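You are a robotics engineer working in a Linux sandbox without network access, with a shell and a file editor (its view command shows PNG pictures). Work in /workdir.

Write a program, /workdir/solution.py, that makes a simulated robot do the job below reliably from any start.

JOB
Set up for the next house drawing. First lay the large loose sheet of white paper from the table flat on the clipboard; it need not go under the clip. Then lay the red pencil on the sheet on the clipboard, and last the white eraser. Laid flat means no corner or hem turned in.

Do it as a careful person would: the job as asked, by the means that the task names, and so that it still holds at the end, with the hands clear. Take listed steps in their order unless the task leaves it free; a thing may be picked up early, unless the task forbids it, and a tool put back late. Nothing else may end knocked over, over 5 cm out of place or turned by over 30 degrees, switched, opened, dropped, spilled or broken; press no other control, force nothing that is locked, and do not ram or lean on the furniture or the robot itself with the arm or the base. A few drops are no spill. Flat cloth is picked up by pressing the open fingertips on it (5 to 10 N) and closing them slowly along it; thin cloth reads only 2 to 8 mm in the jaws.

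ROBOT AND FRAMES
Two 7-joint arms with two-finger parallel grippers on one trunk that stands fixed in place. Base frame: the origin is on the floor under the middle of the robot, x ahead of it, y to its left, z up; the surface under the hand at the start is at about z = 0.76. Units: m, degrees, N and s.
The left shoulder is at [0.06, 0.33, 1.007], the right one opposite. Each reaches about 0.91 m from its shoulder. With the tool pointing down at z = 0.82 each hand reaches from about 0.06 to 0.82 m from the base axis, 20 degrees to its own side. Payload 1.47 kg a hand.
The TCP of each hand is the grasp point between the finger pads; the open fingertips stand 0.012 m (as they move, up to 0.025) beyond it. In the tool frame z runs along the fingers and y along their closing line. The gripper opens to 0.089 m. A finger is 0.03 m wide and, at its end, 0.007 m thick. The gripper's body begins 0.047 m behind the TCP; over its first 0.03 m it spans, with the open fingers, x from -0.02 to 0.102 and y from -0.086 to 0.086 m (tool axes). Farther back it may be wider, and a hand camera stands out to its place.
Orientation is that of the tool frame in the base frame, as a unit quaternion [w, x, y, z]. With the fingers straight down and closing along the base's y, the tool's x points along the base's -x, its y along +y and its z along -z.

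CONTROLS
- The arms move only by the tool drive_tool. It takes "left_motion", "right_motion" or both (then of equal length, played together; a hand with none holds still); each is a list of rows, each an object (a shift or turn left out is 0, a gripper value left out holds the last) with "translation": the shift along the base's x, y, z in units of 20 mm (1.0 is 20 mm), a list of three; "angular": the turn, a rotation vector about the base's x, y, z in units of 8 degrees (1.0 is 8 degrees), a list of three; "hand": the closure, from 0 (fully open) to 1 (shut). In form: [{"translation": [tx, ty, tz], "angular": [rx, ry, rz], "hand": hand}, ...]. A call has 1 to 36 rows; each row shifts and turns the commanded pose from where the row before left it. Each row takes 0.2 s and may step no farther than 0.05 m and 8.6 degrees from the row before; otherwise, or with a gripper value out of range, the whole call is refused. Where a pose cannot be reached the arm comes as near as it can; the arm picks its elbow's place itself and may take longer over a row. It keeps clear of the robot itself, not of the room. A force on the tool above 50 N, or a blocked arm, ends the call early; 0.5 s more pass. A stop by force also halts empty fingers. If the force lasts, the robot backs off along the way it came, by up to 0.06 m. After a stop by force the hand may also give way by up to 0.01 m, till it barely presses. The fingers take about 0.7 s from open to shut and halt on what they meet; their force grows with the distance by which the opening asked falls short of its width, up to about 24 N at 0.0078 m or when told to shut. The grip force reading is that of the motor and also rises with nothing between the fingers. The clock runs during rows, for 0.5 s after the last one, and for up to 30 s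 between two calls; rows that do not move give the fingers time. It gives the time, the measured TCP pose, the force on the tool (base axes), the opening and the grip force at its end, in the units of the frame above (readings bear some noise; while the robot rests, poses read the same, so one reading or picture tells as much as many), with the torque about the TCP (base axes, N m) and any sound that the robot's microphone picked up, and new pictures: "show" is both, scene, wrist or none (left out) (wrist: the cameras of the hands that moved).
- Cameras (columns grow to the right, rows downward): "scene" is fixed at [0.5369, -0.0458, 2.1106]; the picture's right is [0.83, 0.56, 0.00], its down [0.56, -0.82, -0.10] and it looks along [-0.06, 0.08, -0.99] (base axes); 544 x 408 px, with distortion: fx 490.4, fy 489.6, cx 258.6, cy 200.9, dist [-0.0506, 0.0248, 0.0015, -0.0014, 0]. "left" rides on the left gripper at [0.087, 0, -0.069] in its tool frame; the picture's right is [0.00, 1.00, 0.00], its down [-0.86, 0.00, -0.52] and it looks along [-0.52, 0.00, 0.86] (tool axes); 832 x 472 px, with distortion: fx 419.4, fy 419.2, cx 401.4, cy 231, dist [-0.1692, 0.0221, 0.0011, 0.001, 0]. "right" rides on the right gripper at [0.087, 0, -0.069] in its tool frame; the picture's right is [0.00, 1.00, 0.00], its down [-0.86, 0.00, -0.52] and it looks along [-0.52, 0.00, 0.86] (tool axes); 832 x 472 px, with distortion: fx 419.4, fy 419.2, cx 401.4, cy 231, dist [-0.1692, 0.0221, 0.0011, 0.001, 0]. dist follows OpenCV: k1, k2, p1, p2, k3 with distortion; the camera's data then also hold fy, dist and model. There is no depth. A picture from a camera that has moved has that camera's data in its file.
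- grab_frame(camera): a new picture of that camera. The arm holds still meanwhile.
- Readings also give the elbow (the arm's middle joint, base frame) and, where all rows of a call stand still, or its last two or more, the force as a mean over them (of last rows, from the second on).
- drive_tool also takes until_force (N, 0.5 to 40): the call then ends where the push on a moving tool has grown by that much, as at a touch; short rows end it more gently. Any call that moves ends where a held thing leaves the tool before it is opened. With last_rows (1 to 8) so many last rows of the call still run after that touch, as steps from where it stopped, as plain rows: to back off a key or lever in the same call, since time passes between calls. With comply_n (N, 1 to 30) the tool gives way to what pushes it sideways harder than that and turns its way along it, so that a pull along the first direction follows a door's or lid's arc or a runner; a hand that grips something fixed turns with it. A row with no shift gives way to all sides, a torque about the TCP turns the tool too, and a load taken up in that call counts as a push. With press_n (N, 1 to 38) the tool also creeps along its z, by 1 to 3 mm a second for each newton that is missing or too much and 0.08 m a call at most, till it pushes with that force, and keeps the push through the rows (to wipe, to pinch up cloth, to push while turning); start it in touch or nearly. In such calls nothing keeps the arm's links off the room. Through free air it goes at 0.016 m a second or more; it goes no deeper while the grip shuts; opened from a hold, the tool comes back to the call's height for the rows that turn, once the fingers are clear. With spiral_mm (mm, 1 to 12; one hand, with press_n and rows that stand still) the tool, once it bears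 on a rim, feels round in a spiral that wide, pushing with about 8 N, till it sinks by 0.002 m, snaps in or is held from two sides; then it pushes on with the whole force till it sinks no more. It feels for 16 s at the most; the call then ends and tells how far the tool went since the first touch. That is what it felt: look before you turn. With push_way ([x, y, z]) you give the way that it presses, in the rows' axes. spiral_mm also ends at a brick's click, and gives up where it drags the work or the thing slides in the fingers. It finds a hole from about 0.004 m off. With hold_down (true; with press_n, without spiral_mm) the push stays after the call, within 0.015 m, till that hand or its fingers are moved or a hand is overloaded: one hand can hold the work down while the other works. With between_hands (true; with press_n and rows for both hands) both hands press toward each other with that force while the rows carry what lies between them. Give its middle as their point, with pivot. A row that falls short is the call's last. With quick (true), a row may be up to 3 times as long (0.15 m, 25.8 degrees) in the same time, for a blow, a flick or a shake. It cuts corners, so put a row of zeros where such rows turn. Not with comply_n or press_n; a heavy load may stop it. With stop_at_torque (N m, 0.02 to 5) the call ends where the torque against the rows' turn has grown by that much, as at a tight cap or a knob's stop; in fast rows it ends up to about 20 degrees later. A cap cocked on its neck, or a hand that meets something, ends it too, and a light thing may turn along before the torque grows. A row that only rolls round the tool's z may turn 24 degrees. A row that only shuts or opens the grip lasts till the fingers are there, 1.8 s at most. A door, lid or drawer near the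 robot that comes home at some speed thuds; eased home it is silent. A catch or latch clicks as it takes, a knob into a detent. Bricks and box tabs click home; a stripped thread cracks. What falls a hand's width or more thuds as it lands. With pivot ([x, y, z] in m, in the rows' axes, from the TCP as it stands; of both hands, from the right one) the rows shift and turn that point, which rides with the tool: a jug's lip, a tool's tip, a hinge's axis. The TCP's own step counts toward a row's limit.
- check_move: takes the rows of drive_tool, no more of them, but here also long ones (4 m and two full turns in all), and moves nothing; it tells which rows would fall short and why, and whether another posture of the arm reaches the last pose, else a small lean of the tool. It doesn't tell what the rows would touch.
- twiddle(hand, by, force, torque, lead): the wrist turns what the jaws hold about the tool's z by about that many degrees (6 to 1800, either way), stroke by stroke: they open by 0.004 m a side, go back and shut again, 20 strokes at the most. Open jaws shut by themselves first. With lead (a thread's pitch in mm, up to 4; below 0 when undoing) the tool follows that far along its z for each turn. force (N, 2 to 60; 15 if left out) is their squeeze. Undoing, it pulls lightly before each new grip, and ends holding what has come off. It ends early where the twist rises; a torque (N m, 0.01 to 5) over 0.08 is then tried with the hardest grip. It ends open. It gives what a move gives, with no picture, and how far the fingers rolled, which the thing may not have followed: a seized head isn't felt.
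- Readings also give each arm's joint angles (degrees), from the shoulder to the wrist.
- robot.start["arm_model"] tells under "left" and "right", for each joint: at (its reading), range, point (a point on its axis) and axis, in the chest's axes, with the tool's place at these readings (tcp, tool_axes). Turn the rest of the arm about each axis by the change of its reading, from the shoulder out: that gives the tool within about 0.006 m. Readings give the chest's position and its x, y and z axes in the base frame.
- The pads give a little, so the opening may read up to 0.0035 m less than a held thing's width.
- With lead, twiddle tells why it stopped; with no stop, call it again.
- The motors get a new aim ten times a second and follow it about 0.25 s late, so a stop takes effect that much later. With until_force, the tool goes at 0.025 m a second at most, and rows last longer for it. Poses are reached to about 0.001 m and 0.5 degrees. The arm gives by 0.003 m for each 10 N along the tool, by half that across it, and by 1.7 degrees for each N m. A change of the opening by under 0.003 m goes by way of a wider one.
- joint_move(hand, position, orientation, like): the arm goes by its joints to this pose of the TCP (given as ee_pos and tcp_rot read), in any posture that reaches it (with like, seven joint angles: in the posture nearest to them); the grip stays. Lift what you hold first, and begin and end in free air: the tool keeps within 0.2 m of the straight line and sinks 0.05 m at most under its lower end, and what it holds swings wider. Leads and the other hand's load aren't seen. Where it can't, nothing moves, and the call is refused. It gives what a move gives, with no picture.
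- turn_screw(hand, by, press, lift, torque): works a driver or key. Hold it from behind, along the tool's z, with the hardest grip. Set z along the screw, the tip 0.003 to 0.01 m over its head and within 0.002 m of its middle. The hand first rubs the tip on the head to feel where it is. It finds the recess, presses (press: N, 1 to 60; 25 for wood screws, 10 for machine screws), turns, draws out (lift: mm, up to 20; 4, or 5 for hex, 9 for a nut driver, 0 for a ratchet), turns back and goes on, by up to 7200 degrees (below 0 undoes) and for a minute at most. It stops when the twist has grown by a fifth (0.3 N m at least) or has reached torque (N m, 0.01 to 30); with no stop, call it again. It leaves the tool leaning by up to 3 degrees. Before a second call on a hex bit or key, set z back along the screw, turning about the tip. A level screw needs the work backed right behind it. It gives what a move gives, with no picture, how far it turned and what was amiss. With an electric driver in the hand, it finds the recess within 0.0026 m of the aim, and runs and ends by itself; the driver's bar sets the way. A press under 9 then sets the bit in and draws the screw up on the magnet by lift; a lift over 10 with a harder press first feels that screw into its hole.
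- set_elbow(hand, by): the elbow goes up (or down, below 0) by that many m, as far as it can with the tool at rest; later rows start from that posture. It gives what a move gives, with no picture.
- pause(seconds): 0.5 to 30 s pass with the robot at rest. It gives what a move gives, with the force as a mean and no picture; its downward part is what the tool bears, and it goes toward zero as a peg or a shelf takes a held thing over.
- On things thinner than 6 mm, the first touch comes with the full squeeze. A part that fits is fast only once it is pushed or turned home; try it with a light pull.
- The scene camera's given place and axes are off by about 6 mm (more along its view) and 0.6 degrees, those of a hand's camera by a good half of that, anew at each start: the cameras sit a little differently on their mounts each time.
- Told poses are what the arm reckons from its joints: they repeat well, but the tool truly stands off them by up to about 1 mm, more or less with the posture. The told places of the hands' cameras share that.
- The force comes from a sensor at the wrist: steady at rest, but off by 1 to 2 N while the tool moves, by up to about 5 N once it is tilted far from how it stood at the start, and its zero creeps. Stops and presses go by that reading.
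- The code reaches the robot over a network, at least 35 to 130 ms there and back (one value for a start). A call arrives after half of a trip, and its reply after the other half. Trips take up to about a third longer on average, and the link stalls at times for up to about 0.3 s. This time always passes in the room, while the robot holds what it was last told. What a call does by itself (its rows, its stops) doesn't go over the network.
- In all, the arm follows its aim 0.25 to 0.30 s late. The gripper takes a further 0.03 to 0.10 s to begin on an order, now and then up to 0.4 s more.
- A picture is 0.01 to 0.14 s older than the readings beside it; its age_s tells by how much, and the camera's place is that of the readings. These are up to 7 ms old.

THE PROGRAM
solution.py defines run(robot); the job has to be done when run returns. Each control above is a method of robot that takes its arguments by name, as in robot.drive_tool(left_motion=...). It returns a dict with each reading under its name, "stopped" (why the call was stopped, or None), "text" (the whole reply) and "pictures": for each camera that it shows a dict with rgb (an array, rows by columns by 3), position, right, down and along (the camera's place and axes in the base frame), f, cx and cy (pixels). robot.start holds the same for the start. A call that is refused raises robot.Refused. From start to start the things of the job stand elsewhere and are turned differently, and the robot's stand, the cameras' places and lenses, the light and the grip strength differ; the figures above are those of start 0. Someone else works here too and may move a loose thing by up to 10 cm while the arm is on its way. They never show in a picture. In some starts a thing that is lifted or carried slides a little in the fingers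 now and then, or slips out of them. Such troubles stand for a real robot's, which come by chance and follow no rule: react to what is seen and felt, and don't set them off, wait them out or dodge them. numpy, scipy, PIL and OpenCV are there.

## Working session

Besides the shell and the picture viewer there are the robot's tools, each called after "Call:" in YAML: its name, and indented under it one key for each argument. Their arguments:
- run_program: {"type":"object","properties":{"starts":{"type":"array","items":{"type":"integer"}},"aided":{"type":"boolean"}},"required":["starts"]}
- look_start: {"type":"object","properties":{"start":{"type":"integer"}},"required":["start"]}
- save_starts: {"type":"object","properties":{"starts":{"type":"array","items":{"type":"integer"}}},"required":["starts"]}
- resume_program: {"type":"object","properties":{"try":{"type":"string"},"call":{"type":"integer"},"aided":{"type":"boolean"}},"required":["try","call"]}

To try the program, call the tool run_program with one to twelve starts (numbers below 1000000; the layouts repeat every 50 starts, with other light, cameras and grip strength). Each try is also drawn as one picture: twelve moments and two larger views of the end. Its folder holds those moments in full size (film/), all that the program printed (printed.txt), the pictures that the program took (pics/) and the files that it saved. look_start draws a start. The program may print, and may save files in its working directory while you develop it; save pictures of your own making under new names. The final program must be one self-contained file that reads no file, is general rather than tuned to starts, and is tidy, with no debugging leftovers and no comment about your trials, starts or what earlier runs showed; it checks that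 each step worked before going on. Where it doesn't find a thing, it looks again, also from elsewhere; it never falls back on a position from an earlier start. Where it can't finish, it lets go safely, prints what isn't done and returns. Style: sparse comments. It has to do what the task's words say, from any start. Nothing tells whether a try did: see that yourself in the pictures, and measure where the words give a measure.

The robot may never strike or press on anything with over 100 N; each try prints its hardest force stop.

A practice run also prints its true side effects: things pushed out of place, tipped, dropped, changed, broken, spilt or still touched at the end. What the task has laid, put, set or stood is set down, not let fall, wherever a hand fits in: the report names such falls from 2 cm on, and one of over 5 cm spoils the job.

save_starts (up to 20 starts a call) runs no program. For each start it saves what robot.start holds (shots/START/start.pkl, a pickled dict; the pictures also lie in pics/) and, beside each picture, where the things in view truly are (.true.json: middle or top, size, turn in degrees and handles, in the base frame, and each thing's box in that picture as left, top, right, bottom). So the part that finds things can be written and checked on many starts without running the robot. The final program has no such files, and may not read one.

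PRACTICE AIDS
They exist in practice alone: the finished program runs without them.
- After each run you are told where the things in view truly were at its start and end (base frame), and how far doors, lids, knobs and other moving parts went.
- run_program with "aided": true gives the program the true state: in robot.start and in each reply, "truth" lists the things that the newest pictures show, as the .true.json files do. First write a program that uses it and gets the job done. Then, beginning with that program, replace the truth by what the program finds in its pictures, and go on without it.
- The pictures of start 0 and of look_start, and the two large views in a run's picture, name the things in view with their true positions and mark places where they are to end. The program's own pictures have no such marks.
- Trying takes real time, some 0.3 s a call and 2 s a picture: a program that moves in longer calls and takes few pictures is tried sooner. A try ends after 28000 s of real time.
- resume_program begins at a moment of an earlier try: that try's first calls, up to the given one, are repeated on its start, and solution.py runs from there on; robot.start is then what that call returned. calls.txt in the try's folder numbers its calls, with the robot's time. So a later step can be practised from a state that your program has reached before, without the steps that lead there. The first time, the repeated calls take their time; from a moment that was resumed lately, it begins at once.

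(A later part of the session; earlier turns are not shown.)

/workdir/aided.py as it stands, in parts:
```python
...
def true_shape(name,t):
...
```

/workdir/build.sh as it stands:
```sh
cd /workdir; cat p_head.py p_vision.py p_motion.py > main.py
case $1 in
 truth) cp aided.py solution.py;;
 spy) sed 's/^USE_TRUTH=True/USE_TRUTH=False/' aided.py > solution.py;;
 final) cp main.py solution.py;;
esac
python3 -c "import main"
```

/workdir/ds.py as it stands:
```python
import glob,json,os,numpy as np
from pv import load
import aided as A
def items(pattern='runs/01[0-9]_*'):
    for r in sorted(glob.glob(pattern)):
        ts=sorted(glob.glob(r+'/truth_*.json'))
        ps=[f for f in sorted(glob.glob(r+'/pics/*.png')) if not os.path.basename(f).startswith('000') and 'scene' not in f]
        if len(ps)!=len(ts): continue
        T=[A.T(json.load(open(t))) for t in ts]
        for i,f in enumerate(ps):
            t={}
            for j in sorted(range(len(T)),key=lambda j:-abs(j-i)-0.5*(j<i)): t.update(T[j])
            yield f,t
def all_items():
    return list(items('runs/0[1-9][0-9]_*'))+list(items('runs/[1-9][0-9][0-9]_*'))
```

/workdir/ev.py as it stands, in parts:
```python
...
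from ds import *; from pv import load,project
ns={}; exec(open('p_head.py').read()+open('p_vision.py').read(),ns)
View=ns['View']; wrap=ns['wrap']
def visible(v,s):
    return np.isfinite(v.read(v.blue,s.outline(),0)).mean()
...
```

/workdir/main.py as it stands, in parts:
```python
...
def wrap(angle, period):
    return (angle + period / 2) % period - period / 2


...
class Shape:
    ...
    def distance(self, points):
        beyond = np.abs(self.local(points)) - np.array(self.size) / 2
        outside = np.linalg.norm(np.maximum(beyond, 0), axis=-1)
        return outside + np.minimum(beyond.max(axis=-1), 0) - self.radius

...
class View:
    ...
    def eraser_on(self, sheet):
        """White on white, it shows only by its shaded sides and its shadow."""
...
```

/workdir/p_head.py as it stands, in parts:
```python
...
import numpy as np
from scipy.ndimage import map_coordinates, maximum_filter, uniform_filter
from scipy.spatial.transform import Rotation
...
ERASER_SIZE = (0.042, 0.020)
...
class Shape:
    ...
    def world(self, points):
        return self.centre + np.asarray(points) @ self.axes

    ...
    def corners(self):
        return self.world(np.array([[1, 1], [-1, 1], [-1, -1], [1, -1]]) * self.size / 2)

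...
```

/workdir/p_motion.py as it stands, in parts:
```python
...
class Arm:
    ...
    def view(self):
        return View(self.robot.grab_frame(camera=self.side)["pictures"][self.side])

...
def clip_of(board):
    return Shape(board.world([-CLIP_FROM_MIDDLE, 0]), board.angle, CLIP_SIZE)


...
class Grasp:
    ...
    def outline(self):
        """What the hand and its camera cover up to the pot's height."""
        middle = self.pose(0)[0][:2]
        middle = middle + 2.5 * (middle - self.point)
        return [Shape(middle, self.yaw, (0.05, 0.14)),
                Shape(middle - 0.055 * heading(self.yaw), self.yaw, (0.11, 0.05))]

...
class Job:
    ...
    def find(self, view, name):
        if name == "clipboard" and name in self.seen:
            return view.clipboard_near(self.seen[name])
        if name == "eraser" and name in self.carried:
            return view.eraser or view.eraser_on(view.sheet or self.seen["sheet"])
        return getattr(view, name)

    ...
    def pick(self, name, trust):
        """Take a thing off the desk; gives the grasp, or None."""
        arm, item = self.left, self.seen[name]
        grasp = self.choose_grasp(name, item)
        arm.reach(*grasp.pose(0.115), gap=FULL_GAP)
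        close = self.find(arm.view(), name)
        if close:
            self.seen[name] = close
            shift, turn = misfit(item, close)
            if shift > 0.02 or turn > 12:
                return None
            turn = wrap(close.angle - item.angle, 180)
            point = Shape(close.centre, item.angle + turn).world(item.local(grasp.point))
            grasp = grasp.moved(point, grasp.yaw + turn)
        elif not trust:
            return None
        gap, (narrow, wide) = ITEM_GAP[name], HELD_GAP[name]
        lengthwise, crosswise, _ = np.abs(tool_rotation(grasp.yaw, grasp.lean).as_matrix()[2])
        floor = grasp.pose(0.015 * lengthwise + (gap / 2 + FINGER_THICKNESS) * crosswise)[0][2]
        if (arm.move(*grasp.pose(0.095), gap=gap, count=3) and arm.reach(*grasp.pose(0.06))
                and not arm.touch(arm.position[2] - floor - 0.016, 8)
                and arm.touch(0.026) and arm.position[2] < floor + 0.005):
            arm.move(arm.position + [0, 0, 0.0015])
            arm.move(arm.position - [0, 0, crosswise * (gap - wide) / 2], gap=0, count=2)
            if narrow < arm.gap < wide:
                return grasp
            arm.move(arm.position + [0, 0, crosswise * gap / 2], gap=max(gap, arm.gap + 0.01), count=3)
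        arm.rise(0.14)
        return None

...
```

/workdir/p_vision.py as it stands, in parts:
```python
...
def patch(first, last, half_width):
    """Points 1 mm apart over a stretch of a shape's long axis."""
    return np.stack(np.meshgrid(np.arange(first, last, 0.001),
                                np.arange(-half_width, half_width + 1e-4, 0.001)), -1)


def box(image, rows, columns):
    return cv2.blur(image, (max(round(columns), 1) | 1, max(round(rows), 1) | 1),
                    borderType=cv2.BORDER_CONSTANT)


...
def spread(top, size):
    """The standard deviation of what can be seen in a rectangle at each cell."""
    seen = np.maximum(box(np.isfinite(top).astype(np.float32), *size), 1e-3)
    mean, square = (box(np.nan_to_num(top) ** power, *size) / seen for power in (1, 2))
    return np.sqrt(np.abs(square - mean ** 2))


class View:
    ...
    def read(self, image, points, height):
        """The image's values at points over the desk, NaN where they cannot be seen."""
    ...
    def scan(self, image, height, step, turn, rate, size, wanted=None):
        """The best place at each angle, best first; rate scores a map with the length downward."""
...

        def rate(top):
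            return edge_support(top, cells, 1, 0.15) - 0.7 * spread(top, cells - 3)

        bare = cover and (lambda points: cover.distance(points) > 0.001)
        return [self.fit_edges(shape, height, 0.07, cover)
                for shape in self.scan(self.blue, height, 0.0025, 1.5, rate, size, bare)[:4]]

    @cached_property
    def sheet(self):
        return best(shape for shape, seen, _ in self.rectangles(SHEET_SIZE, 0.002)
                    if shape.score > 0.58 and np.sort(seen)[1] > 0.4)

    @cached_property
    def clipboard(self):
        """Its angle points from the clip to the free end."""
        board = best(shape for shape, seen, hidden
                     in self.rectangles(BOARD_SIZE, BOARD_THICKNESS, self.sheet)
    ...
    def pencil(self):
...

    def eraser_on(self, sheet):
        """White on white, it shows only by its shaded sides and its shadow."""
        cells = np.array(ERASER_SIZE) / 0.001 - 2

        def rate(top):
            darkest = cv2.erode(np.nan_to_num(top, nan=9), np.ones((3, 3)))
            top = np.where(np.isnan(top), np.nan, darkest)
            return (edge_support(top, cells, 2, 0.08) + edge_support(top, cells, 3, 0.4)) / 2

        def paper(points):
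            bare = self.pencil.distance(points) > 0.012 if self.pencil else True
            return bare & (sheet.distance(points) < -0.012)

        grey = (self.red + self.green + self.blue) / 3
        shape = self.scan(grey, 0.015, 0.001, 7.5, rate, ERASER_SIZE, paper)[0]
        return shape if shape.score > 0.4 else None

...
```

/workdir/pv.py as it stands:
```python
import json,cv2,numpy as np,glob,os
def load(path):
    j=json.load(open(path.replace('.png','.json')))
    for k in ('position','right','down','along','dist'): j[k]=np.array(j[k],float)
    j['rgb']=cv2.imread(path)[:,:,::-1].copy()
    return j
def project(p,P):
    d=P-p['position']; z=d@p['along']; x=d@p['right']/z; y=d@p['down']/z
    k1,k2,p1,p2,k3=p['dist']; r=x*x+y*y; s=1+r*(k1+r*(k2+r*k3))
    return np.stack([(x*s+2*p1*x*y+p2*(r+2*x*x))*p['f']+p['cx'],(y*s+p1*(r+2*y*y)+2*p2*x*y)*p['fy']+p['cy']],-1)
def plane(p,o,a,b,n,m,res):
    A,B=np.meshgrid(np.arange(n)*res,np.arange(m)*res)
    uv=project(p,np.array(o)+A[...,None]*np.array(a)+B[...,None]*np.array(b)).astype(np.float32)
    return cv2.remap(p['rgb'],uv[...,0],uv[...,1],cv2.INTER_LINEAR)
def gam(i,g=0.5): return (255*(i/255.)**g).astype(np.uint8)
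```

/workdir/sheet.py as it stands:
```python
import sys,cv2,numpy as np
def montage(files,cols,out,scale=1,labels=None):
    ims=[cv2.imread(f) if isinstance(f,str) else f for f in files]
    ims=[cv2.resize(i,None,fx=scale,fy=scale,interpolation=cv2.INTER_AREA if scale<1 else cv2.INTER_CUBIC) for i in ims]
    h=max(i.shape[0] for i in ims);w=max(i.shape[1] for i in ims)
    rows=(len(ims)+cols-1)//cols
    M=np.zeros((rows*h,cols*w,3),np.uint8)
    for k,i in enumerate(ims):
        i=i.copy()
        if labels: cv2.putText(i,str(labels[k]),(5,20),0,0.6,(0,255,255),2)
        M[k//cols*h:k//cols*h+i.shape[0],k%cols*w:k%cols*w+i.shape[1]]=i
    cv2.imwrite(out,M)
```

Call:
resume_program:
  try: "020_start12"
  call: 120
  aided: true

```text
start 12: the program ran to its end; ended at 388 s after 138 calls; force stops 0; side effects: eraser is still touched; picture: runs/021_start12/film.png
truly, at the start (base frame, m): scrap paper sheet middle [0.43, -0.24, 0.76], its own corners [[0.323, -0.387, 0.76], [0.533, -0.39, 0.76], [0.537, -0.093, 0.76], [0.327, -0.09, 0.76]], 100% lying open; clipboard top [0.518, 0.086, 0.763], turned 180.0 degrees; two B pencil middle [0.514, 0.491, 0.764], turned 134.0 degrees; eraser middle [0.239, 0.319, 0.766], turned 85.0 degrees; lamp head middle [0.55, 0.614, 1.061], turned to 0.0 degrees (shut -25.0, open 20.0); clipboard middle [0.541, 0.082, 0.764], turned 180.0 degrees; pencil pot middle [0.657, 0.337, 0.81], turned -90.0 degrees; lamp switch middle [0.518, 0.607, 0.793], turned to 10.0 degrees (shut -10.0, open 10.0); wire clip middle [0.656, 0.08, 0.765], turned to -0.8 degrees (shut -1.0, open 75.0); drawing lamp middle [0.55, 0.635, 0.922], turned -90.0 degrees; broad set square middle [0.823, 0.399, 0.761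], turned -82.0 degrees; long ruler middle [0.788, 0.04, 0.761], turned 88.0 degrees
truly, at the end (base frame, m): scrap paper sheet middle [0.496, 0.078, 0.763], its own corners [[0.343, 0.176, 0.763], [0.352, -0.034, 0.763], [0.649, -0.021, 0.763], [0.639, 0.189, 0.763]], 100% lying open; clipboard top [0.518, 0.086, 0.763], turned 180.0 degrees; two B pencil middle [0.523, 0.08, 0.767], turned 92.0 degrees; eraser middle [0.372, 0.109, 0.788], turned 78.0 degrees; clipboard middle [0.541, 0.082, 0.764], turned 180.0 degrees; wire clip middle [0.656, 0.08, 0.765], turned to -0.8 degrees (shut -1.0, open 75.0); pencil pot middle [0.657, 0.337, 0.81], turned -90.0 degrees; hard pencil middle [0.55, -0.47, 0.764], turned -8.0 degrees; soft pencil middle [0.545, -0.505, 0.764], turned 3.0 degrees; long ruler middle [0.788, 0.04, 0.761], turned 88.0 degrees
truly, parts that move: lamp head turns from -25 (shut) to 20 (open) degrees: 0 at the start, 0 to 0 on the way, 0 at the end; lamp switch turns from -10 (shut) to 10 (open) degrees: 10 at the start, 10 to 10 on the way, 10 at the end; wire clip turns from -1 (shut) to 75 (open) degrees: -0.8 at the start, -0.8 to -0.8 on the way, -0.8 at the end; shavings drawer slides from 0 (shut) to 50 (open) mm: 0 at the start, 0 to 0 on the way, 0 at the end; ink pad lid turns from 0 (shut) to 172 (open) degrees: 172 at the start, 172 to 172 on the way, 172 at the end; tin lid turns from 0 (shut) to 110 (open) degrees: -0 at the start, -0 to -0 on the way, -0 at the end
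```

Call:
resume_program:
  try: "020_start54"
  call: 123
  aided: true

```text
start 54: the program ran to its end; ended at 379 s after 137 calls; force stops 0; side effects: eraser is still touched; picture: runs/022_start54/film.png
truly, at the start (base frame, m): scrap paper sheet middle [0.48, -0.34, 0.76], its own corners [[0.374, -0.488, 0.76], [0.583, -0.49, 0.76], [0.587, -0.193, 0.76], [0.377, -0.191, 0.76]], 100% lying open; clipboard top [0.538, -0.012, 0.763], turned 90.0 degrees; two B pencil middle [0.407, 0.232, 0.764], turned -11.0 degrees; eraser middle [0.273, -0.019, 0.766], turned 44.0 degrees; wire clip middle [0.532, -0.15, 0.766], turned to -0.8 degrees (shut -1.0, open 75.0); clipboard middle [0.534, -0.035, 0.764], turned 90.0 degrees; pencil pot middle [0.624, 0.207, 0.81], turned -90.0 degrees; lamp head middle [0.6, 0.514, 1.061], turned to 0.0 degrees (shut -25.0, open 20.0)
truly, at the end (base frame, m): scrap paper sheet middle [0.537, -0.012, 0.764], its own corners [[0.428, -0.157, 0.769], [0.638, -0.163, 0.769], [0.647, 0.133, 0.763], [0.437, 0.14, 0.763]], 100% lying open; clipboard top [0.538, -0.012, 0.763], turned 90.0 degrees; two B pencil middle [0.569, -0.011, 0.767], turned 88.0 degrees; eraser middle [0.435, -0.002, 0.788], turned 123.0 degrees; clipboard middle [0.534, -0.035, 0.764], turned 90.0 degrees; wire clip middle [0.532, -0.15, 0.765], turned to -0.8 degrees (shut -1.0, open 75.0); pencil pot middle [0.632, 0.242, 0.81], turned -82.0 degrees; long ruler middle [0.755, -0.09, 0.761], turned 88.0 degrees; hard pencil middle [0.517, -0.6, 0.764], turned -8.0 degrees; soft pencil middle [0.512, -0.635, 0.764], turned 3.0 degrees; art brush middle [0.817, -0.12, 0.765], turned -87.0 degrees; ink pad middle [0.859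, 0.09, 0.767], turned -90.0 degrees; broad set square middle [0.79, 0.269, 0.761], turned -82.0 degrees; colour pencil middle [0.707, -0.535, 0.764], turned 1.0 degrees; colour pencil middle [0.717, -0.5, 0.764], turned -2.0 degrees
truly, parts that move: wire clip turns from -1 (shut) to 75 (open) degrees: -0.8 at the start, -0.8 to -0.8 on the way, -0.8 at the end; lamp head turns from -25 (shut) to 20 (open) degrees: 0 at the start, 0 to 0 on the way, 0 at the end; lamp switch turns from -10 (shut) to 10 (open) degrees: 10 at the start, 10 to 10 on the way, 10 at the end; ink pad lid turns from 0 (shut) to 172 (open) degrees: 172 at the start, 172 to 172 on the way, 172 at the end; shavings drawer slides from 0 (shut) to 50 (open) mm: 0 at the start, 0 to 0 on the way, 0 at the end; tin lid turns from 0 (shut) to 110 (open) degrees: -0 at the start, -0 to -0 on the way, -0 at the end
```

```bash
cd /workdir; grep -B2 '>> pencil pot' runs/022_start54/log.txt | cut -c1-120; grep -B1 '>> scrap' runs/021_start12/log.txt | cut -c1-120
cat > ee.py <<'E'
import sys,numpy as np
from multiprocessing import Pool
from ev import *
from sheet import montage
from pv import gam
def job(a):
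    f,t=a; p=load(f); v=View(p); g=A.true_shape('eraser',t); sh=A.true_shape('sheet',t)
    d=sh.distance(g.centre); a=v.eraser; b=v.eraser_on(v.sheet or ns['Shape'](sh.centre,sh.angle,sh.size))
    e=lambda s:'-' if not s else '%.2f e%.0f a%.0f'%(s.score,1000*np.linalg.norm(s.centre-g.centre),wrap(s.angle-g.angle,180))
    q=project(p,np.array([[*g.centre,0.77]]))[0].round().astype(int); r=int(0.05*419/v.range)
    im=cv2.getRectSubPix(p['rgb'],(2*r,2*r),(float(q[0]),float(q[1])))[:,:,::-1]
    return f"{f[5:8]}{f[-13:-9]} d{1000*d:.0f} r{v.range:.2f} sh{int(bool(v.sheet))} | {e(a)} | {e(b)}",cv2.resize(im,(150,150),interpolation=cv2.INTER_CUBIC)
if __name__=='__main__':
    D=[]
    for r in sys.argv[1:]:
        ts=sorted(glob.glob(f'runs/{r}/truth_*.json')); ps=[f for f in sorted(glob.glob(f'runs/{r}/pics/*.png')) if 'scene' not in f][-len(ts):]
        D+=[(f,A.T(json.load(open(t)))) for f,t in zip(ps,ts)]
    with Pool(2) as P: R=P.map(job,[d for d in D if 'eraser' in d[1] and 'scrap paper sheet' in d[1]])
    for i,x in enumerate(R): print(i,x[0])
    montage([x[1] for x in R],9,'v/a.png',1,list(range(len(R))))
E
python3 ee.py 021_start12 022_start54
```

```text
2 191.0  l p[0.5755, 0.1625, 0.8075] F[-0.2, -0.7, 0.1] g0.0199 ez1.23 j7 -27.6   
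      >> eraser [0.576, 0.163, 0.789] 116.0  
      >> pencil pot [0.63, 0.237, 0.81] -86.0  
--
13 206.5 pick/reach l p[0.5743, 0.1626, 0.8451] F[-0.3, 0.1, 0.0] g0.0461 ez1.25 j7 -30.0   
14 209.3 pick/touch l p[0.5748, 0.1625, 0.801] F[0.2, 0.0, -0.1] g0.0461 ez1.24 j7 -27.7   
      >> pencil pot [0.632, 0.242, 0.81] -82.0  
34 242.4 pick l p[0.3547, 0.0767, 0.7897] F[0.0, 0.4, -0.1] g0.0199 ez1.12 j7 9.4   
      >> scrap paper sheet [0.515, 0.076, 0.764]  0.772 1.0
--
51 263.5 pick l p[0.5669, 0.1895, 0.7894] F[0.3, -0.1, 0.1] g0.0199 ez1.08 j7 -78.2   
      >> scrap paper sheet [0.512, 0.08, 0.764]  0.771 1.0
--
69 287.1 pick l p[0.3708, 0.0857, 0.7896] F[0.3, 0.1, -0.1] g0.0199 ez1.13 j7 -16.5   
      >> scrap paper sheet [0.505, 0.08, 0.764]  0.77 1.0
--
120 360.4 pick l p[0.5635, 0.1969, 0.7893] F[-0.1, 0.2, -0.1] g0.0204 ez1.13 j7 -56.2   
      >> scrap paper sheet [0.5, 0.077, 0.763]  0.763 1.0
--
137 386.7 pick l p[0.3733, 0.1106, 0.7892] F[0.1, 0.6, 2.2] g0.0199 ez1.19 j7 -20.9   
      >> scrap paper sheet [0.496, 0.078, 0.763]  0.763 1.0
0 021/152 d27 r0.48 sh1 | 1.00 e1 a2 | -
1 021/154 d27 r0.37 sh1 | 0.97 e0 a2 | -
2 021/158 d27 r0.24 sh0 | 1.00 e3 a1 | -
3 021/171 d17 r0.45 sh1 | - | -
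4 021/173 d17 r0.37 sh0 | - | -
5 021/176 d17 r0.24 sh0 | - | -
6 021/190 d8 r0.48 sh1 | 1.00 e2 a1 | -
7 021/192 d8 r0.38 sh1 | - | -
8 021/195 d8 r0.24 sh0 | - | -
9 021/208 d-7 r0.45 sh1 | - | -
10 021/210 d-7 r0.37 sh0 | - | -
11 021/215 d-7 r0.24 sh1 | - | -
12 021/228 d-10 r0.46 sh1 | - | -
13 021/230 d-10 r0.37 sh1 | - | -
14 021/233 d-10 r0.24 sh0 | - | 0.48 e59 a-28
15 021/246 d-32 r0.45 sh1 | - | 0.63 e2 a4
16 021/249 d-32 r0.37 sh0 | - | 0.58 e1 a4
17 021/252 d-32 r0.24 sh1 | - | 0.55 e2 a4
18 021/265 d13 r0.48 sh1 | - | -
19 021/267 d13 r0.37 sh1 | - | -
20 021/270 d13 r0.24 sh0 | - | -
21 021/283 d-23 r0.45 sh1 | - | 0.61 e2 a4
22 021/285 d-23 r0.37 sh0 | - | 0.43 e1 a-3
23 021/288 d-23 r0.25 sh1 | - | 0.52 e2 a-3
24 022/154 d29 r0.48 sh1 | 1.00 e1 a-0 | -
25 022/157 d29 r0.38 sh1 | 1.00 e2 a0 | -
26 022/160 d29 r0.24 sh0 | 1.00 e1 a-0 | -
27 022/174 d17 r0.45 sh1 | - | -
28 022/176 d17 r0.37 sh0 | - | -
29 022/179 d17 r0.24 sh0 | - | -
30 022/192 d9 r0.48 sh1 | 1.00 e2 a2 | -
31 022/195 d9 r0.37 sh1 | - | -
32 022/198 d9 r0.24 sh0 | 1.00 e1 a-0 | 0.44 e44 a-71
33 022/211 d-2 r0.45 sh1 | - | -
34 022/213 d-2 r0.37 sh0 | - | -
35 022/217 d-2 r0.25 sh1 | - | 0.44 e175 a60
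36 022/230 d-8 r0.48 sh1 | - | 0.44 e38 a-74
37 022/232 d-8 r0.37 sh1 | - | 0.49 e37 a-66
38 022/235 d-8 r0.24 sh0 | - | 0.54 e38 a-58
39 022/248 d-19 r0.45 sh1 | - | 0.45 e3 a11
40 022/250 d-19 r0.37 sh0 | - | 0.43 e2 a11
41 022/253 d-19 r0.24 sh0 | - | 0.43 e1 a4
42 022/266 d12 r0.49 sh1 | 0.98 e1 a1 | -
43 022/268 d12 r0.38 sh1 | 0.96 e1 a2 | -
44 022/271 d12 r0.24 sh0 | 0.86 e1 a-2 | -
45 022/284 d2 r0.45 sh1 | - | -
46 022/287 d2 r0.37 sh0 | - | -
47 022/290 d2 r0.24 sh0 | - | -
```

View /workdir/v/a.png

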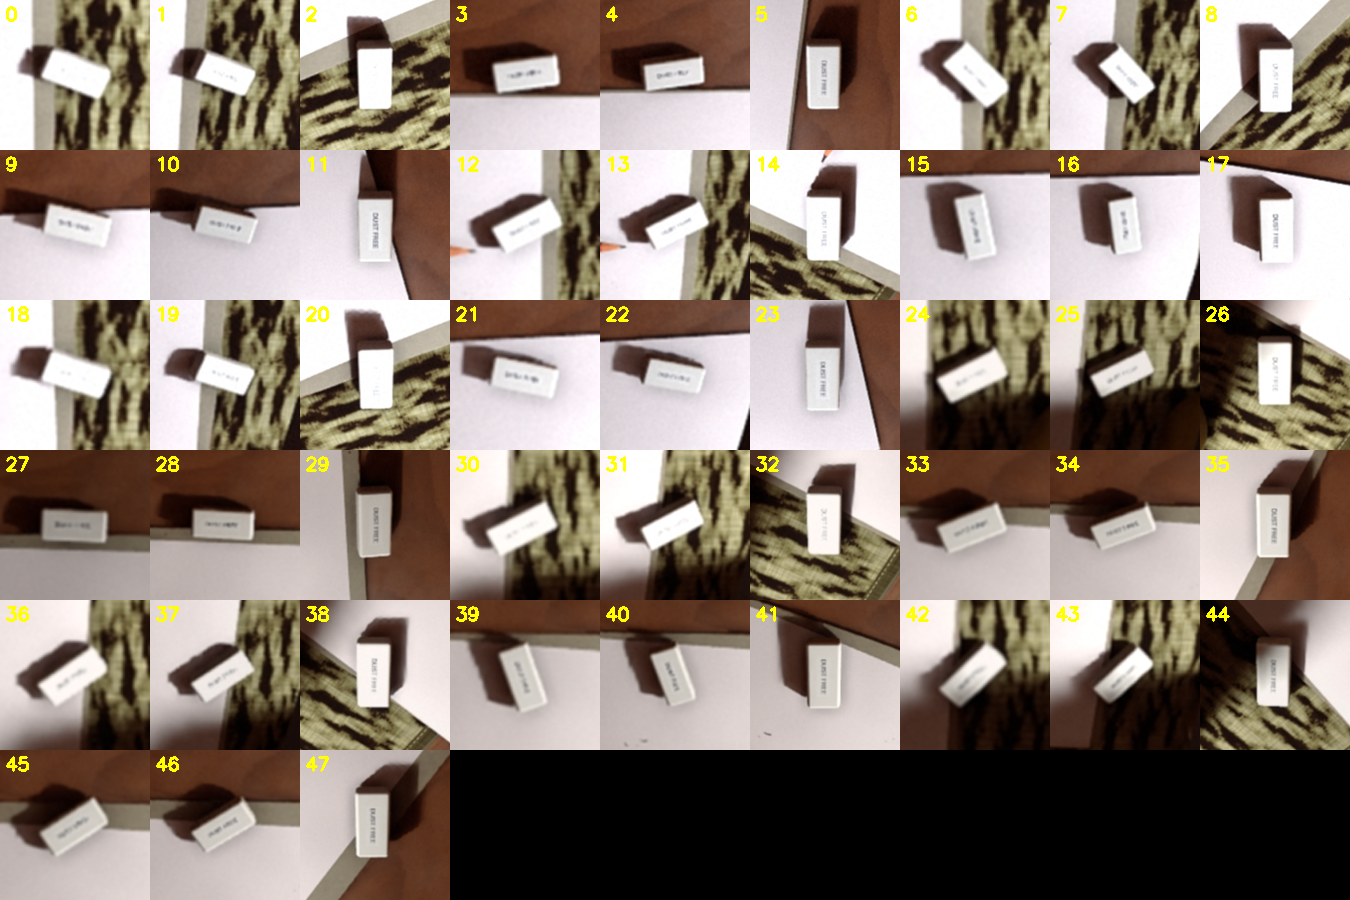

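```bash
cd /workdir; python3 - <<'E'
def sub(s,a,b):
    assert s.count(a)==1,(s.count(a),a)
    return s.replace(a,b)
s=open('p_vision.py').read()
a=s.index("    def eraser_on(self"); b=s.index("    @cached_property\n    def clutter")
s=s[:a]+'''    def eraser_on(self, sheet, clip):
        """On or beside the sheet: white on white, it shows by faint outlines and its shadow."""
        cells = np.array(ERASER_SIZE) / 0.001 - 1
        grey = (self.red + self.green + self.blue) / 3
        paper = self.read(grey, sheet.world(patch(-0.14, 0.14, 0.1)[::5, ::5]), 0.004)
        if np.isfinite(paper).mean() < 0.2:
            return None
        dimmest = np.nanpercentile(paper, P['pct']) - P['dim']

        def rate(top):
            steps = np.nan_to_num(np.abs(np.gradient(top)))
            sides = []
            for axis in (0, 1):
                edge = np.clip((steps[axis] - P['tan'] * steps[1 - axis] - P['floor']) / P['c'], 0, 1)
                lines = box(maximum_filter1d(edge, 3, axis), *((1, cells[1] - 2) if axis == 0 else (cells[0] - 2, 1)))
                half = round(cells[axis] / 2)
                sides += [np.roll(lines, half, axis), np.roll(lines, -half, axis)]
            dark = box(np.nan_to_num(np.clip((dimmest - top) / 0.1, 0, 1), nan=1), *(cells - 4))
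            return (sum(sides) + P['mn'] * np.min(sides, 0)) / (4 + P['mn']) - P['dark'] * dark - P['sp'] * spread(top, cells - 4)

        def near(points):
            bare = self.pencil.distance(points) > 0.005 if self.pencil else True
            return bare & (sheet.distance(points) < 0.055) & (clip.distance(points) > 0)

        shape = self.scan(grey, 0.0145, 0.001, 6, rate, ERASER_SIZE, near)[0]
        return shape if shape.score > P['thr'] else None

'''+s[b:]
open('p_vision.py','w').write(s)
s=open('p_head.py').read()
s=sub(s,"maximum_filter, uniform","maximum_filter, maximum_filter1d, uniform")
open('p_head.py','w').write(s)
E
cat > e2.py <<'E'
import sys,numpy as np,pickle
from multiprocessing import Pool
from ev import *
from sheet import montage
Shape=ns['Shape']
P=dict(pct=30,dim=0.3,tan=1,floor=0.004,c=0.02,mn=1,dark=1,sp=1,thr=-9)
for a in sys.argv[1:]:
    if '=' in a: P[a.split('=')[0]]=float(a.split('=')[1])
ns['P']=P
def data():
    D=[]
    for r in sorted(glob.glob('runs/0[1-9][0-9]_*')):
        ts=sorted(glob.glob(f'{r}/truth_*.json')); ps=[f for f in sorted(glob.glob(f'{r}/pics/*.png')) if 'scene' not in f and '/000_' not in f]
        if not ts or r<'runs/013': continue
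        t={}; last=None
        for f,tf in zip(ps[-len(ts):],ts):
            j=json.load(open(tf)); t=dict(t,**A.T(j))
            if 'left' not in f or not all(k in t for k in('eraser','scrap paper sheet','clipboard')): continue
            sh,b,e=[A.true_shape(n,t) for n in('sheet','clipboard','eraser')]
            if np.linalg.norm(sh.centre-b.centre)>0.06: continue
            key=(np.round(j['cam']['position'],2).tolist(),e.centre.tolist(),t.get('two B pencil',{}).get('centre'))
            if key==last: continue
            last=key
            if np.linalg.norm(np.array(j['cam']['position'][:2])-sh.centre)<0.3: D.append((f,t))
    return D
def job(a):
    f,t=a; p=load(f); v=View(p); g,sh,b=[A.true_shape(n,t) for n in('eraser','sheet','clipboard')]
    sh=v.sheet or Shape(sh.centre,sh.angle,sh.size); d=sh.distance(g.centre)
    s=v.eraser_on(sh,Shape(b.world([-0.131,0]),b.angle,(0.05,0.11))) if 'full' in sys.argv else v.eraser_on(sh,Shape(b.world([-0.143,0]),b.angle,(0.03,0.11)))
    if not s: return None
    e=np.linalg.norm(s.centre-g.centre); da=wrap(s.angle-g.angle,180)
    q=project(p,np.array([[*s.centre,0.7745]]))[0]; r=int(0.05*419/v.range)
    im=p['rgb'].copy()
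    for c in project(p,np.insert(s.corners(),2,0.7745,-1)): cv2.circle(im,tuple(c.round().astype(int).tolist()),1,(255,0,0),-1)
    im=cv2.getRectSubPix(im,(2*r,2*r),(float(q[0]),float(q[1])))[:,:,::-1]
    return f[5:16]+f[-13:-9],d<0.033 and visible(v,g)>0.99,e<0.008 and abs(da)<13,s.score,e,da,cv2.resize(im,(150,150),interpolation=cv2.INTER_CUBIC),d
if __name__=='__main__':
    D=data()
    with Pool(2) as Q: R=[x for x in Q.map(job,D) if x]
    ok=sorted([x for x in R if x[2]],key=lambda x:x[3]); bad=sorted([x for x in R if not x[2] and (x[1] or x[4]>0.02)],key=lambda x:-x[3])
    print(P,len(R)); print('true',len(ok),np.round([x[3] for x in ok[:14]],2),np.median([x[3] for x in ok]).round(2)); print('false',np.round([x[3] for x in bad[:12]],2),'on positives',[(x[0],round(x[3],2),round(x[4],3),round(x[5])) for x in bad if x[1]])
    S=ok[:9]+bad[:9]+[x for x in bad if x[1]][:9]
    montage([x[6] for x in S],9,'v/a.png',1,['%.2f'%x[3] for x in S])
E
time python3 e2.py
```

```text
{'pct': 30, 'dim': 0.3, 'tan': 1, 'floor': 0.004, 'c': 0.02, 'mn': 1, 'dark': 1, 'sp': 1, 'thr': -9} 125
true 58 [0.67 0.75 0.77 0.8  0.82 0.9  0.9  0.9  0.9  0.9  0.91 0.91 0.91 0.91] 0.94
false [0.58 0.55 0.54 0.54 0.53 0.53 0.52 0.52 0.51 0.5  0.5  0.5 ] on positives []
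real	2m14.120s
user	4m17.797s
sys	0m2.825s
```

View /workdir/v/a.png

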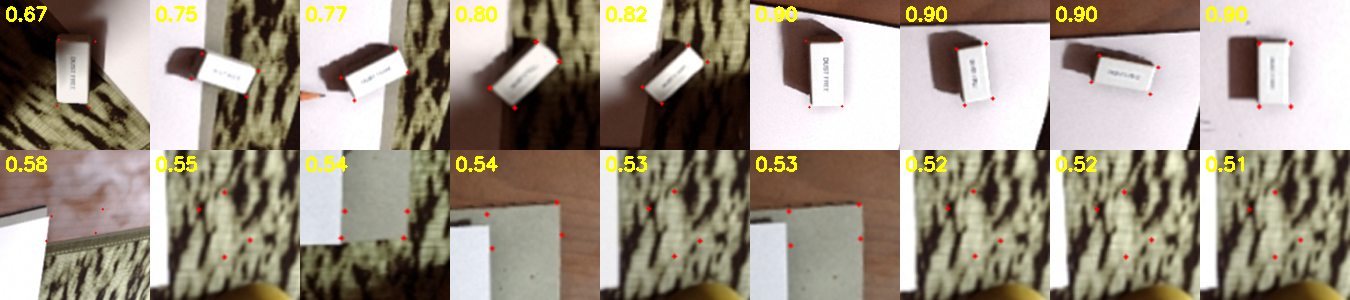

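```bash
cd /workdir; python3 - <<'E'
s=open('p_vision.py').read()
a=s.index("    def eraser_on(self"); b=s.index("    @cached_property\n    def clutter")
s=s[:a]+'''    def eraser_on(self, sheet, clip):
        """On or beside the sheet, white on white, it shows by a faint outline."""
        cells = np.array(ERASER_SIZE) / 0.001 - 1
        paper = self.read(self.blue, sheet.world(patch(-0.14, 0.14, 0.1)), 0.004)
        if np.isfinite(paper).mean() < 0.2:
            return None
        dimmest = np.nanpercentile(paper, 30) - 0.3

        def rate(top):
            down, across = np.nan_to_num(np.abs(np.gradient(top)))
            sides = []
            for axis, rise, side in ((0, down - across, (1, cells[1] - 2)),
                                     (1, across - down, (cells[0] - 2, 1))):
                lines = box(maximum_filter1d(np.clip(rise / 0.02 - 0.2, 0, 1), 3, axis), *side)
                sides += [np.roll(lines, way * round(cells[axis] / 2), axis) for way in (1, -1)]
            dark = box(np.nan_to_num(np.clip((dimmest - top) / 0.1, 0, 1), nan=1), *cells - 4)
            return (sum(sides) + np.min(sides, 0)) / 5 - dark - spread(top, cells - 4)

        def near(points):
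            bare = self.pencil.distance(points) > 0.005 if self.pencil else True
            return bare & (sheet.distance(points) < 0.055) & (clip.distance(points) > 0)

        shape = self.scan(self.blue, 0.0145, 0.001, 6, rate, ERASER_SIZE, near)[0]
        return shape if shape.score > P['thr'] else None

'''+s[b:]
open('p_vision.py','w').write(s)
E
time python3 e2.py full
```

```text
{'pct': 30, 'dim': 0.3, 'tan': 1, 'floor': 0.004, 'c': 0.02, 'mn': 1, 'dark': 1, 'sp': 1, 'thr': -9} 125
true 58 [0.66 0.74 0.77 0.8  0.81 0.88 0.89 0.9  0.9  0.9  0.91 0.91 0.91 0.91] 0.94
false [0.57 0.56 0.55 0.52 0.52 0.5  0.45 0.43 0.42 0.42 0.41 0.41] on positives []
real	2m15.596s
user	4m24.339s
sys	0m3.163s
```

```bash
cd /workdir; python3 - <<'E'
def sub(s,a,b):
    assert s.count(a)==1,(s.count(a),a)
    return s.replace(a,b)
s=open('p_vision.py').read()
s=sub(s,"P['thr']","0.63")
s=sub(s,"*cells - 4)","*(cells - 4))")
open('p_vision.py','w').write(s)
s=open('p_motion.py').read()
s=sub(s,'''        if name == "eraser" and name in self.carried:
            return view.eraser or view.eraser_on(view.sheet or self.seen["sheet"])
''','''        if name == "eraser":
            return view.eraser or view.eraser_on(view.sheet or self.seen["sheet"],
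                                                 clip_of(self.seen["clipboard"]))
''')
s=sub(s,'''            arm.move(arm.position + [0, 0, 0.0015])
''','''            on_paper = self.seen["sheet"].distance(grasp.point) < 0.03
            arm.move(arm.position + [0, 0, 0.003 if on_paper else 0.0015])
''')
open('p_motion.py','w').write(s)
E
sh build.sh spy
cat > h_slip.py <<'E'
import sys; sys.path.insert(0,'/workdir')
import numpy as np, main as M, aided as A
def run(robot):
    A.LOG=open('log.txt','w')
    share=np.random.default_rng(int(robot.start['left_ee_pos'][0]*1e4)).uniform(0.2,0.85)
    move=M.Arm.move; st={'done':False}
    def mv(self,position,*a,**k):
        if not st['done'] and self.side=='left' and k.get('step')==0.02 and sys._getframe(1).f_code.co_name=='carry_sheet':
            st['done']=True; print('slip at',round(share,2))
            move(self,self.position+share*(position-self.position),step=0.02)
            move(self,self.position+[0,0.04,0],step=0.02,gap=0.012); move(self,self.position,gap=0,count=2)
            return False
        return move(self,position,*a,**k)
    M.Arm.move=mv
    try: A.run(robot)
    finally: M.Arm.move=move
E
cp h_slip.py solution.py
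```

```text
(no output)
```

Call:
run_program:
  starts: [0,1,23,14,7]
  aided: true

```text
start 0: the program ran to its end; ended at 227 s after 138 calls; force stops 0; side effects: none; picture: runs/023_start0/film.png
truly, at the start (base frame, m): scrap paper sheet middle [0.43, -0.24, 0.76], its own corners [[0.323, -0.387, 0.76], [0.533, -0.39, 0.76], [0.537, -0.093, 0.76], [0.327, -0.09, 0.76]], 100% lying open; clipboard top [0.467, 0.062, 0.763], turned -90.0 degrees; two B pencil middle [0.479, 0.346, 0.764], turned -173.0 degrees; eraser middle [0.27, 0.091, 0.766], turned 15.0 degrees; pencil pot middle [0.598, 0.307, 0.81], turned -90.0 degrees; wire clip middle [0.472, 0.2, 0.765], turned to -0.8 degrees (shut -1.0, open 75.0); clipboard middle [0.471, 0.085, 0.764], turned -90.0 degrees; lamp head middle [0.55, 0.614, 1.061], turned to 0.0 degrees (shut -25.0, open 20.0); broad set square middle [0.764, 0.369, 0.761], turned -82.0 degrees; lamp switch middle [0.518, 0.607, 0.793], turned to 10.0 degrees (shut -10.0, open 10.0); long ruler middle [0.729, 0.01, 0.761], turned 88.0 degrees; drawing lamp middle [0.55, 0.635, 0.922], turned -90.0 degrees
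truly, at the end (base frame, m): scrap paper sheet middle [0.469, 0.062, 0.765], its own corners [[0.363, -0.085, 0.763], [0.573, -0.087, 0.763], [0.575, 0.21, 0.763], [0.368, 0.212, 0.764]], 100% lying open; clipboard top [0.467, 0.062, 0.763], turned -90.0 degrees; two B pencil middle [0.5, 0.058, 0.767], turned -91.0 degrees; eraser middle [0.439, 0.061, 0.769], turned 89.0 degrees; clipboard middle [0.471, 0.085, 0.764], turned -90.0 degrees; hard pencil middle [0.491, -0.5, 0.764], turned -8.0 degrees; soft pencil middle [0.486, -0.535, 0.764], turned 3.0 degrees; colour pencil middle [0.691, -0.4, 0.764], turned -2.0 degrees; colour pencil middle [0.681, -0.435, 0.764], turned 1.0 degrees; pencil pot middle [0.598, 0.307, 0.81], turned -90.0 degrees
truly, parts that move: wire clip turns from -1 (shut) to 75 (open) degrees: -0.8 at the start, -0.8 to -0.8 on the way, -0.8 at the end; lamp head turns from -25 (shut) to 20 (open) degrees: 0 at the start, 0 to 0 on the way, 0 at the end; lamp switch turns from -10 (shut) to 10 (open) degrees: 10 at the start, 10 to 10 on the way, 10 at the end; shavings drawer slides from 0 (shut) to 50 (open) mm: 0 at the start, 0 to 0 on the way, 0 at the end; tin lid turns from 0 (shut) to 110 (open) degrees: -0 at the start, -0 to -0 on the way, -0 at the end; ink pad lid turns from 0 (shut) to 172 (open) degrees: 172 at the start, 172 to 172 on the way, 172 at the end
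slip at 0.35

start 1: the program ran to its end; ended at 272 s after 199 calls; force stops 0; side effects: none; picture: runs/023_start1/film.png
truly, at the start (base frame, m): scrap paper sheet middle [0.48, -0.29, 0.76], its own corners [[0.373, -0.437, 0.76], [0.583, -0.44, 0.76], [0.587, -0.143, 0.76], [0.377, -0.14, 0.76]], 100% lying open; clipboard top [0.553, 0.007, 0.763], turned 166.0 degrees; two B pencil middle [0.56, 0.176, 0.764], turned 176.0 degrees; eraser middle [0.495, 0.264, 0.766], turned -23.0 degrees; clipboard middle [0.575, -0.002, 0.764], turned 166.0 degrees; pencil pot middle [0.68, 0.257, 0.81], turned -90.0 degrees; wire clip middle [0.686, -0.03, 0.765], turned to -0.8 degrees (shut -1.0, open 75.0)
truly, at the end (base frame, m): scrap paper sheet middle [0.711, -0.241, 0.765], its own corners [[0.566, -0.138, 0.794], [0.561, -0.345, 0.762], [0.858, -0.347, 0.76], [0.859, -0.138, 0.78]], 100% lying open; clipboard top [0.547, 0.009, 0.763], turned 166.0 degrees; two B pencil middle [0.643, -0.125, 0.767], turned -102.0 degrees; eraser middle [0.495, 0.264, 0.766], turned -23.0 degrees; clipboard middle [0.569, 0.0, 0.764], turned 166.0 degrees; wire clip middle [0.68, -0.028, 0.765], turned to -0.8 degrees (shut -1.0, open 75.0)
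truly, parts that move: wire clip turns from -1 (shut) to 75 (open) degrees: -0.8 at the start, -0.8 to -0.8 on the way, -0.8 at the end; lamp head turns from -25 (shut) to 20 (open) degrees: 0 at the start, 0 to 0 on the way, 0 at the end; lamp switch turns from -10 (shut) to 10 (open) degrees: 10 at the start, 10 to 10 on the way, 10 at the end; ink pad lid turns from 0 (shut) to 172 (open) degrees: 172 at the start, 172 to 172 on the way, 172 at the end
slip at 0.42
Not done: the pencil is out of reach

start 23: the program ran to its end; ended at 430 s after 247 calls; force stops 0; side effects: none; picture: runs/023_start23/film.png
truly, at the start (base frame, m): scrap paper sheet middle [0.48, -0.29, 0.76], its own corners [[0.373, -0.437, 0.76], [0.583, -0.44, 0.76], [0.587, -0.143, 0.76], [0.377, -0.14, 0.76]], 100% lying open; clipboard top [0.597, 0.072, 0.763], turned 90.0 degrees; two B pencil middle [0.274, 0.438, 0.764], turned 60.0 degrees; eraser middle [0.425, 0.152, 0.766], turned -42.0 degrees; wire clip middle [0.591, -0.066, 0.765], turned to -0.8 degrees (shut -1.0, open 75.0); lamp head middle [0.6, 0.564, 1.061], turned to 0.0 degrees (shut -25.0, open 20.0); clipboard middle [0.593, 0.049, 0.764], turned 90.0 degrees; pencil pot middle [0.707, 0.287, 0.81], turned -90.0 degrees
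truly, at the end (base frame, m): scrap paper sheet middle [0.527, -0.083, 0.763], its own corners [[0.417, -0.228, 0.76], [0.627, -0.235, 0.76], [0.638, 0.061, 0.765], [0.428, 0.069, 0.76]], 100% lying open; clipboard top [0.596, 0.073, 0.763], turned 90.0 degrees; two B pencil middle [0.274, 0.438, 0.764], turned 60.0 degrees; eraser middle [0.425, 0.152, 0.766], turned -42.0 degrees; wire clip middle [0.591, -0.065, 0.765], turned to -0.8 degrees (shut -1.0, open 75.0); clipboard middle [0.592, 0.049, 0.764], turned 90.0 degrees; pencil pot middle [0.707, 0.287, 0.81], turned -90.0 degrees; long ruler middle [0.838, -0.01, 0.761], turned 88.0 degrees; art brush middle [0.9, -0.04, 0.765], turned -87.0 degrees; colour pencil middle [0.8, -0.42, 0.764], turned -2.0 degrees
truly, parts that move: wire clip turns from -1 (shut) to 75 (open) degrees: -0.8 at the start, -0.8 to -0.8 on the way, -0.8 at the end; lamp head turns from -25 (shut) to 20 (open) degrees: 0 at the start, 0 to 0 on the way, 0 at the end; shavings drawer slides from 0 (shut) to 50 (open) mm: 0 at the start, 0 to 0 on the way, 0 at the end; lamp switch turns from -10 (shut) to 10 (open) degrees: 10 at the start, 10 to 10 on the way, 10 at the end
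slip at 0.63
Not done: the sheet does not lie square on the clipboard

start 14: the program ran to its end; ended at 223 s after 132 calls; force stops 0; side effects: none; picture: runs/023_start14/film.png
truly, at the start (base frame, m): scrap paper sheet middle [0.43, -0.29, 0.76], its own corners [[0.323, -0.437, 0.76], [0.533, -0.44, 0.76], [0.537, -0.143, 0.76], [0.327, -0.14, 0.76]], 100% lying open; clipboard top [0.382, 0.039, 0.763], turned 179.0 degrees; two B pencil middle [0.487, 0.254, 0.764], turned -111.0 degrees; eraser middle [0.399, 0.277, 0.766], turned 2.0 degrees; pencil pot middle [0.598, 0.257, 0.81], turned -90.0 degrees; clipboard middle [0.405, 0.035, 0.764], turned 179.0 degrees; wire clip middle [0.52, 0.032, 0.765], turned to -0.8 degrees (shut -1.0, open 75.0); lamp switch middle [0.518, 0.557, 0.793], turned to 10.0 degrees (shut -10.0, open 10.0); broad set square middle [0.764, 0.319, 0.761], turned -82.0 degrees; drawing lamp middle [0.55, 0.585, 0.922], turned -90.0 degrees
truly, at the end (base frame, m): scrap paper sheet middle [0.382, 0.035, 0.764], its own corners [[0.526, -0.076, 0.768], [0.534, 0.134, 0.77], [0.237, 0.146, 0.763], [0.229, -0.064, 0.763]], 100% lying open; clipboard top [0.382, 0.039, 0.763], turned 179.0 degrees; two B pencil middle [0.417, 0.045, 0.767], turned -93.0 degrees; eraser middle [0.355, 0.04, 0.769], turned 88.0 degrees; clipboard middle [0.405, 0.035, 0.764], turned 179.0 degrees; hard pencil middle [0.491, -0.55, 0.764], turned -8.0 degrees; soft pencil middle [0.486, -0.585, 0.764], turned 3.0 degrees; colour pencil middle [0.691, -0.45, 0.764], turned -2.0 degrees; colour pencil middle [0.681, -0.485, 0.764], turned 1.0 degrees
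truly, parts that move: wire clip turns from -1 (shut) to 75 (open) degrees: -0.8 at the start, -0.8 to -0.8 on the way, -0.8 at the end; lamp switch turns from -10 (shut) to 10 (open) degrees: 10 at the start, 10 to 10 on the way, 10 at the end; lamp head turns from -25 (shut) to 20 (open) degrees: 0 at the start, 0 to 0 on the way, 0 at the end; shavings drawer slides from 0 (shut) to 50 (open) mm: 0 at the start, 0 to 0 on the way, 0 at the end; ink pad lid turns from 0 (shut) to 172 (open) degrees: 172 at the start, 172 to 172 on the way, 172 at the end
slip at 0.65

start 7: the program ran to its end; ended at 418 s after 244 calls; force stops 0; side effects: none; picture: runs/023_start7/film.png
truly, at the start (base frame, m): scrap paper sheet middle [0.43, -0.34, 0.76], its own corners [[0.323, -0.487, 0.76], [0.533, -0.49, 0.76], [0.537, -0.193, 0.76], [0.327, -0.19, 0.76]], 100% lying open; clipboard top [0.478, -0.016, 0.763], turned 0.0 degrees; two B pencil middle [0.301, 0.196, 0.764], turned 167.0 degrees; eraser middle [0.219, -0.097, 0.766], turned -97.0 degrees; pencil pot middle [0.53, 0.207, 0.81], turned -90.0 degrees; clipboard middle [0.455, -0.012, 0.764], turned 0.0 degrees; wire clip middle [0.34, -0.011, 0.765], turned to -0.8 degrees (shut -1.0, open 75.0); colour pencil middle [0.623, -0.5, 0.764], turned -2.0 degrees; colour pencil middle [0.613, -0.535, 0.764], turned 1.0 degrees; long ruler middle [0.661, -0.09, 0.761], turned 88.0 degrees; art brush middle [0.723, -0.12, 0.765], turned -87.0 degrees; hard pencil middle [0.423, -0.6, 0.764], turned -8.0 degrees; tumbler middle [0.808, -0.3, 0.806], turned -90.0 degrees; broad set square middle [0.696, 0.269, 0.761], turned -82.0 degrees; paint box middle [0.764, -0.46, 0.766], turned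 -90.0 degrees; ink pad middle [0.765, 0.09, 0.767], turned -90.0 degrees
truly, at the end (base frame, m): scrap paper sheet middle [0.491, -0.104, 0.767], its own corners [[0.313, -0.071, 0.764], [0.405, -0.258, 0.778], [0.668, -0.14, 0.773], [0.583, 0.051, 0.763]], 100% lying open; clipboard top [0.478, -0.016, 0.763], turned 0.0 degrees; two B pencil middle [0.502, -0.088, 0.767], turned -73.0 degrees; eraser middle [0.424, -0.082, 0.77], turned -67.0 degrees; clipboard middle [0.455, -0.012, 0.764], turned 0.0 degrees; wire clip middle [0.34, -0.011, 0.765], turned to -0.8 degrees (shut -1.0, open 75.0); long ruler middle [0.661, -0.09, 0.761], turned 88.0 degrees; art brush middle [0.723, -0.12, 0.765], turned -87.0 degrees; pencil pot middle [0.53, 0.207, 0.81], turned -90.0 degrees; ink pad middle [0.765, 0.09, 0.767], turned -90.0 degrees; sponge middle [0.823, -0.08, 0.776]; tumbler middle [0.808, -0.3, 0.806], turned -90.0 degrees; colour pencil middle [0.623, -0.5, 0.764], turned -2.0 degrees; ink pad lid middle [0.838, 0.09, 0.777], turned to 172.0 degrees (shut 0.0, open 172.0); colour pencil middle [0.613, -0.535, 0.764], turned 1.0 degrees; hard pencil middle [0.423, -0.6, 0.764], turned -8.0 degrees
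truly, parts that move: wire clip turns from -1 (shut) to 75 (open) degrees: -0.8 at the start, -0.8 to -0.8 on the way, -0.8 at the end; lamp head turns from -25 (shut) to 20 (open) degrees: 0 at the start, 0 to 0 on the way, 0 at the end; lamp switch turns from -10 (shut) to 10 (open) degrees: 10 at the start, 10 to 10 on the way, 10 at the end; paint box lid turns from 0 (shut) to 172 (open) degrees: 172 at the start, 172 to 172 on the way, 172 at the end; ink pad lid turns from 0 (shut) to 172 (open) degrees: 172 at the start, 172 to 172 on the way, 172 at the end; tin lid turns from 0 (shut) to 110 (open) degrees: -0 at the start, -0 to -0 on the way, -0 at the end; shavings drawer slides from 0 (shut) to 50 (open) mm: 0 at the start, 0 to 0 on the way, 0 at the end
slip at 0.73
Not done: the sheet does not lie square on the clipboard
```

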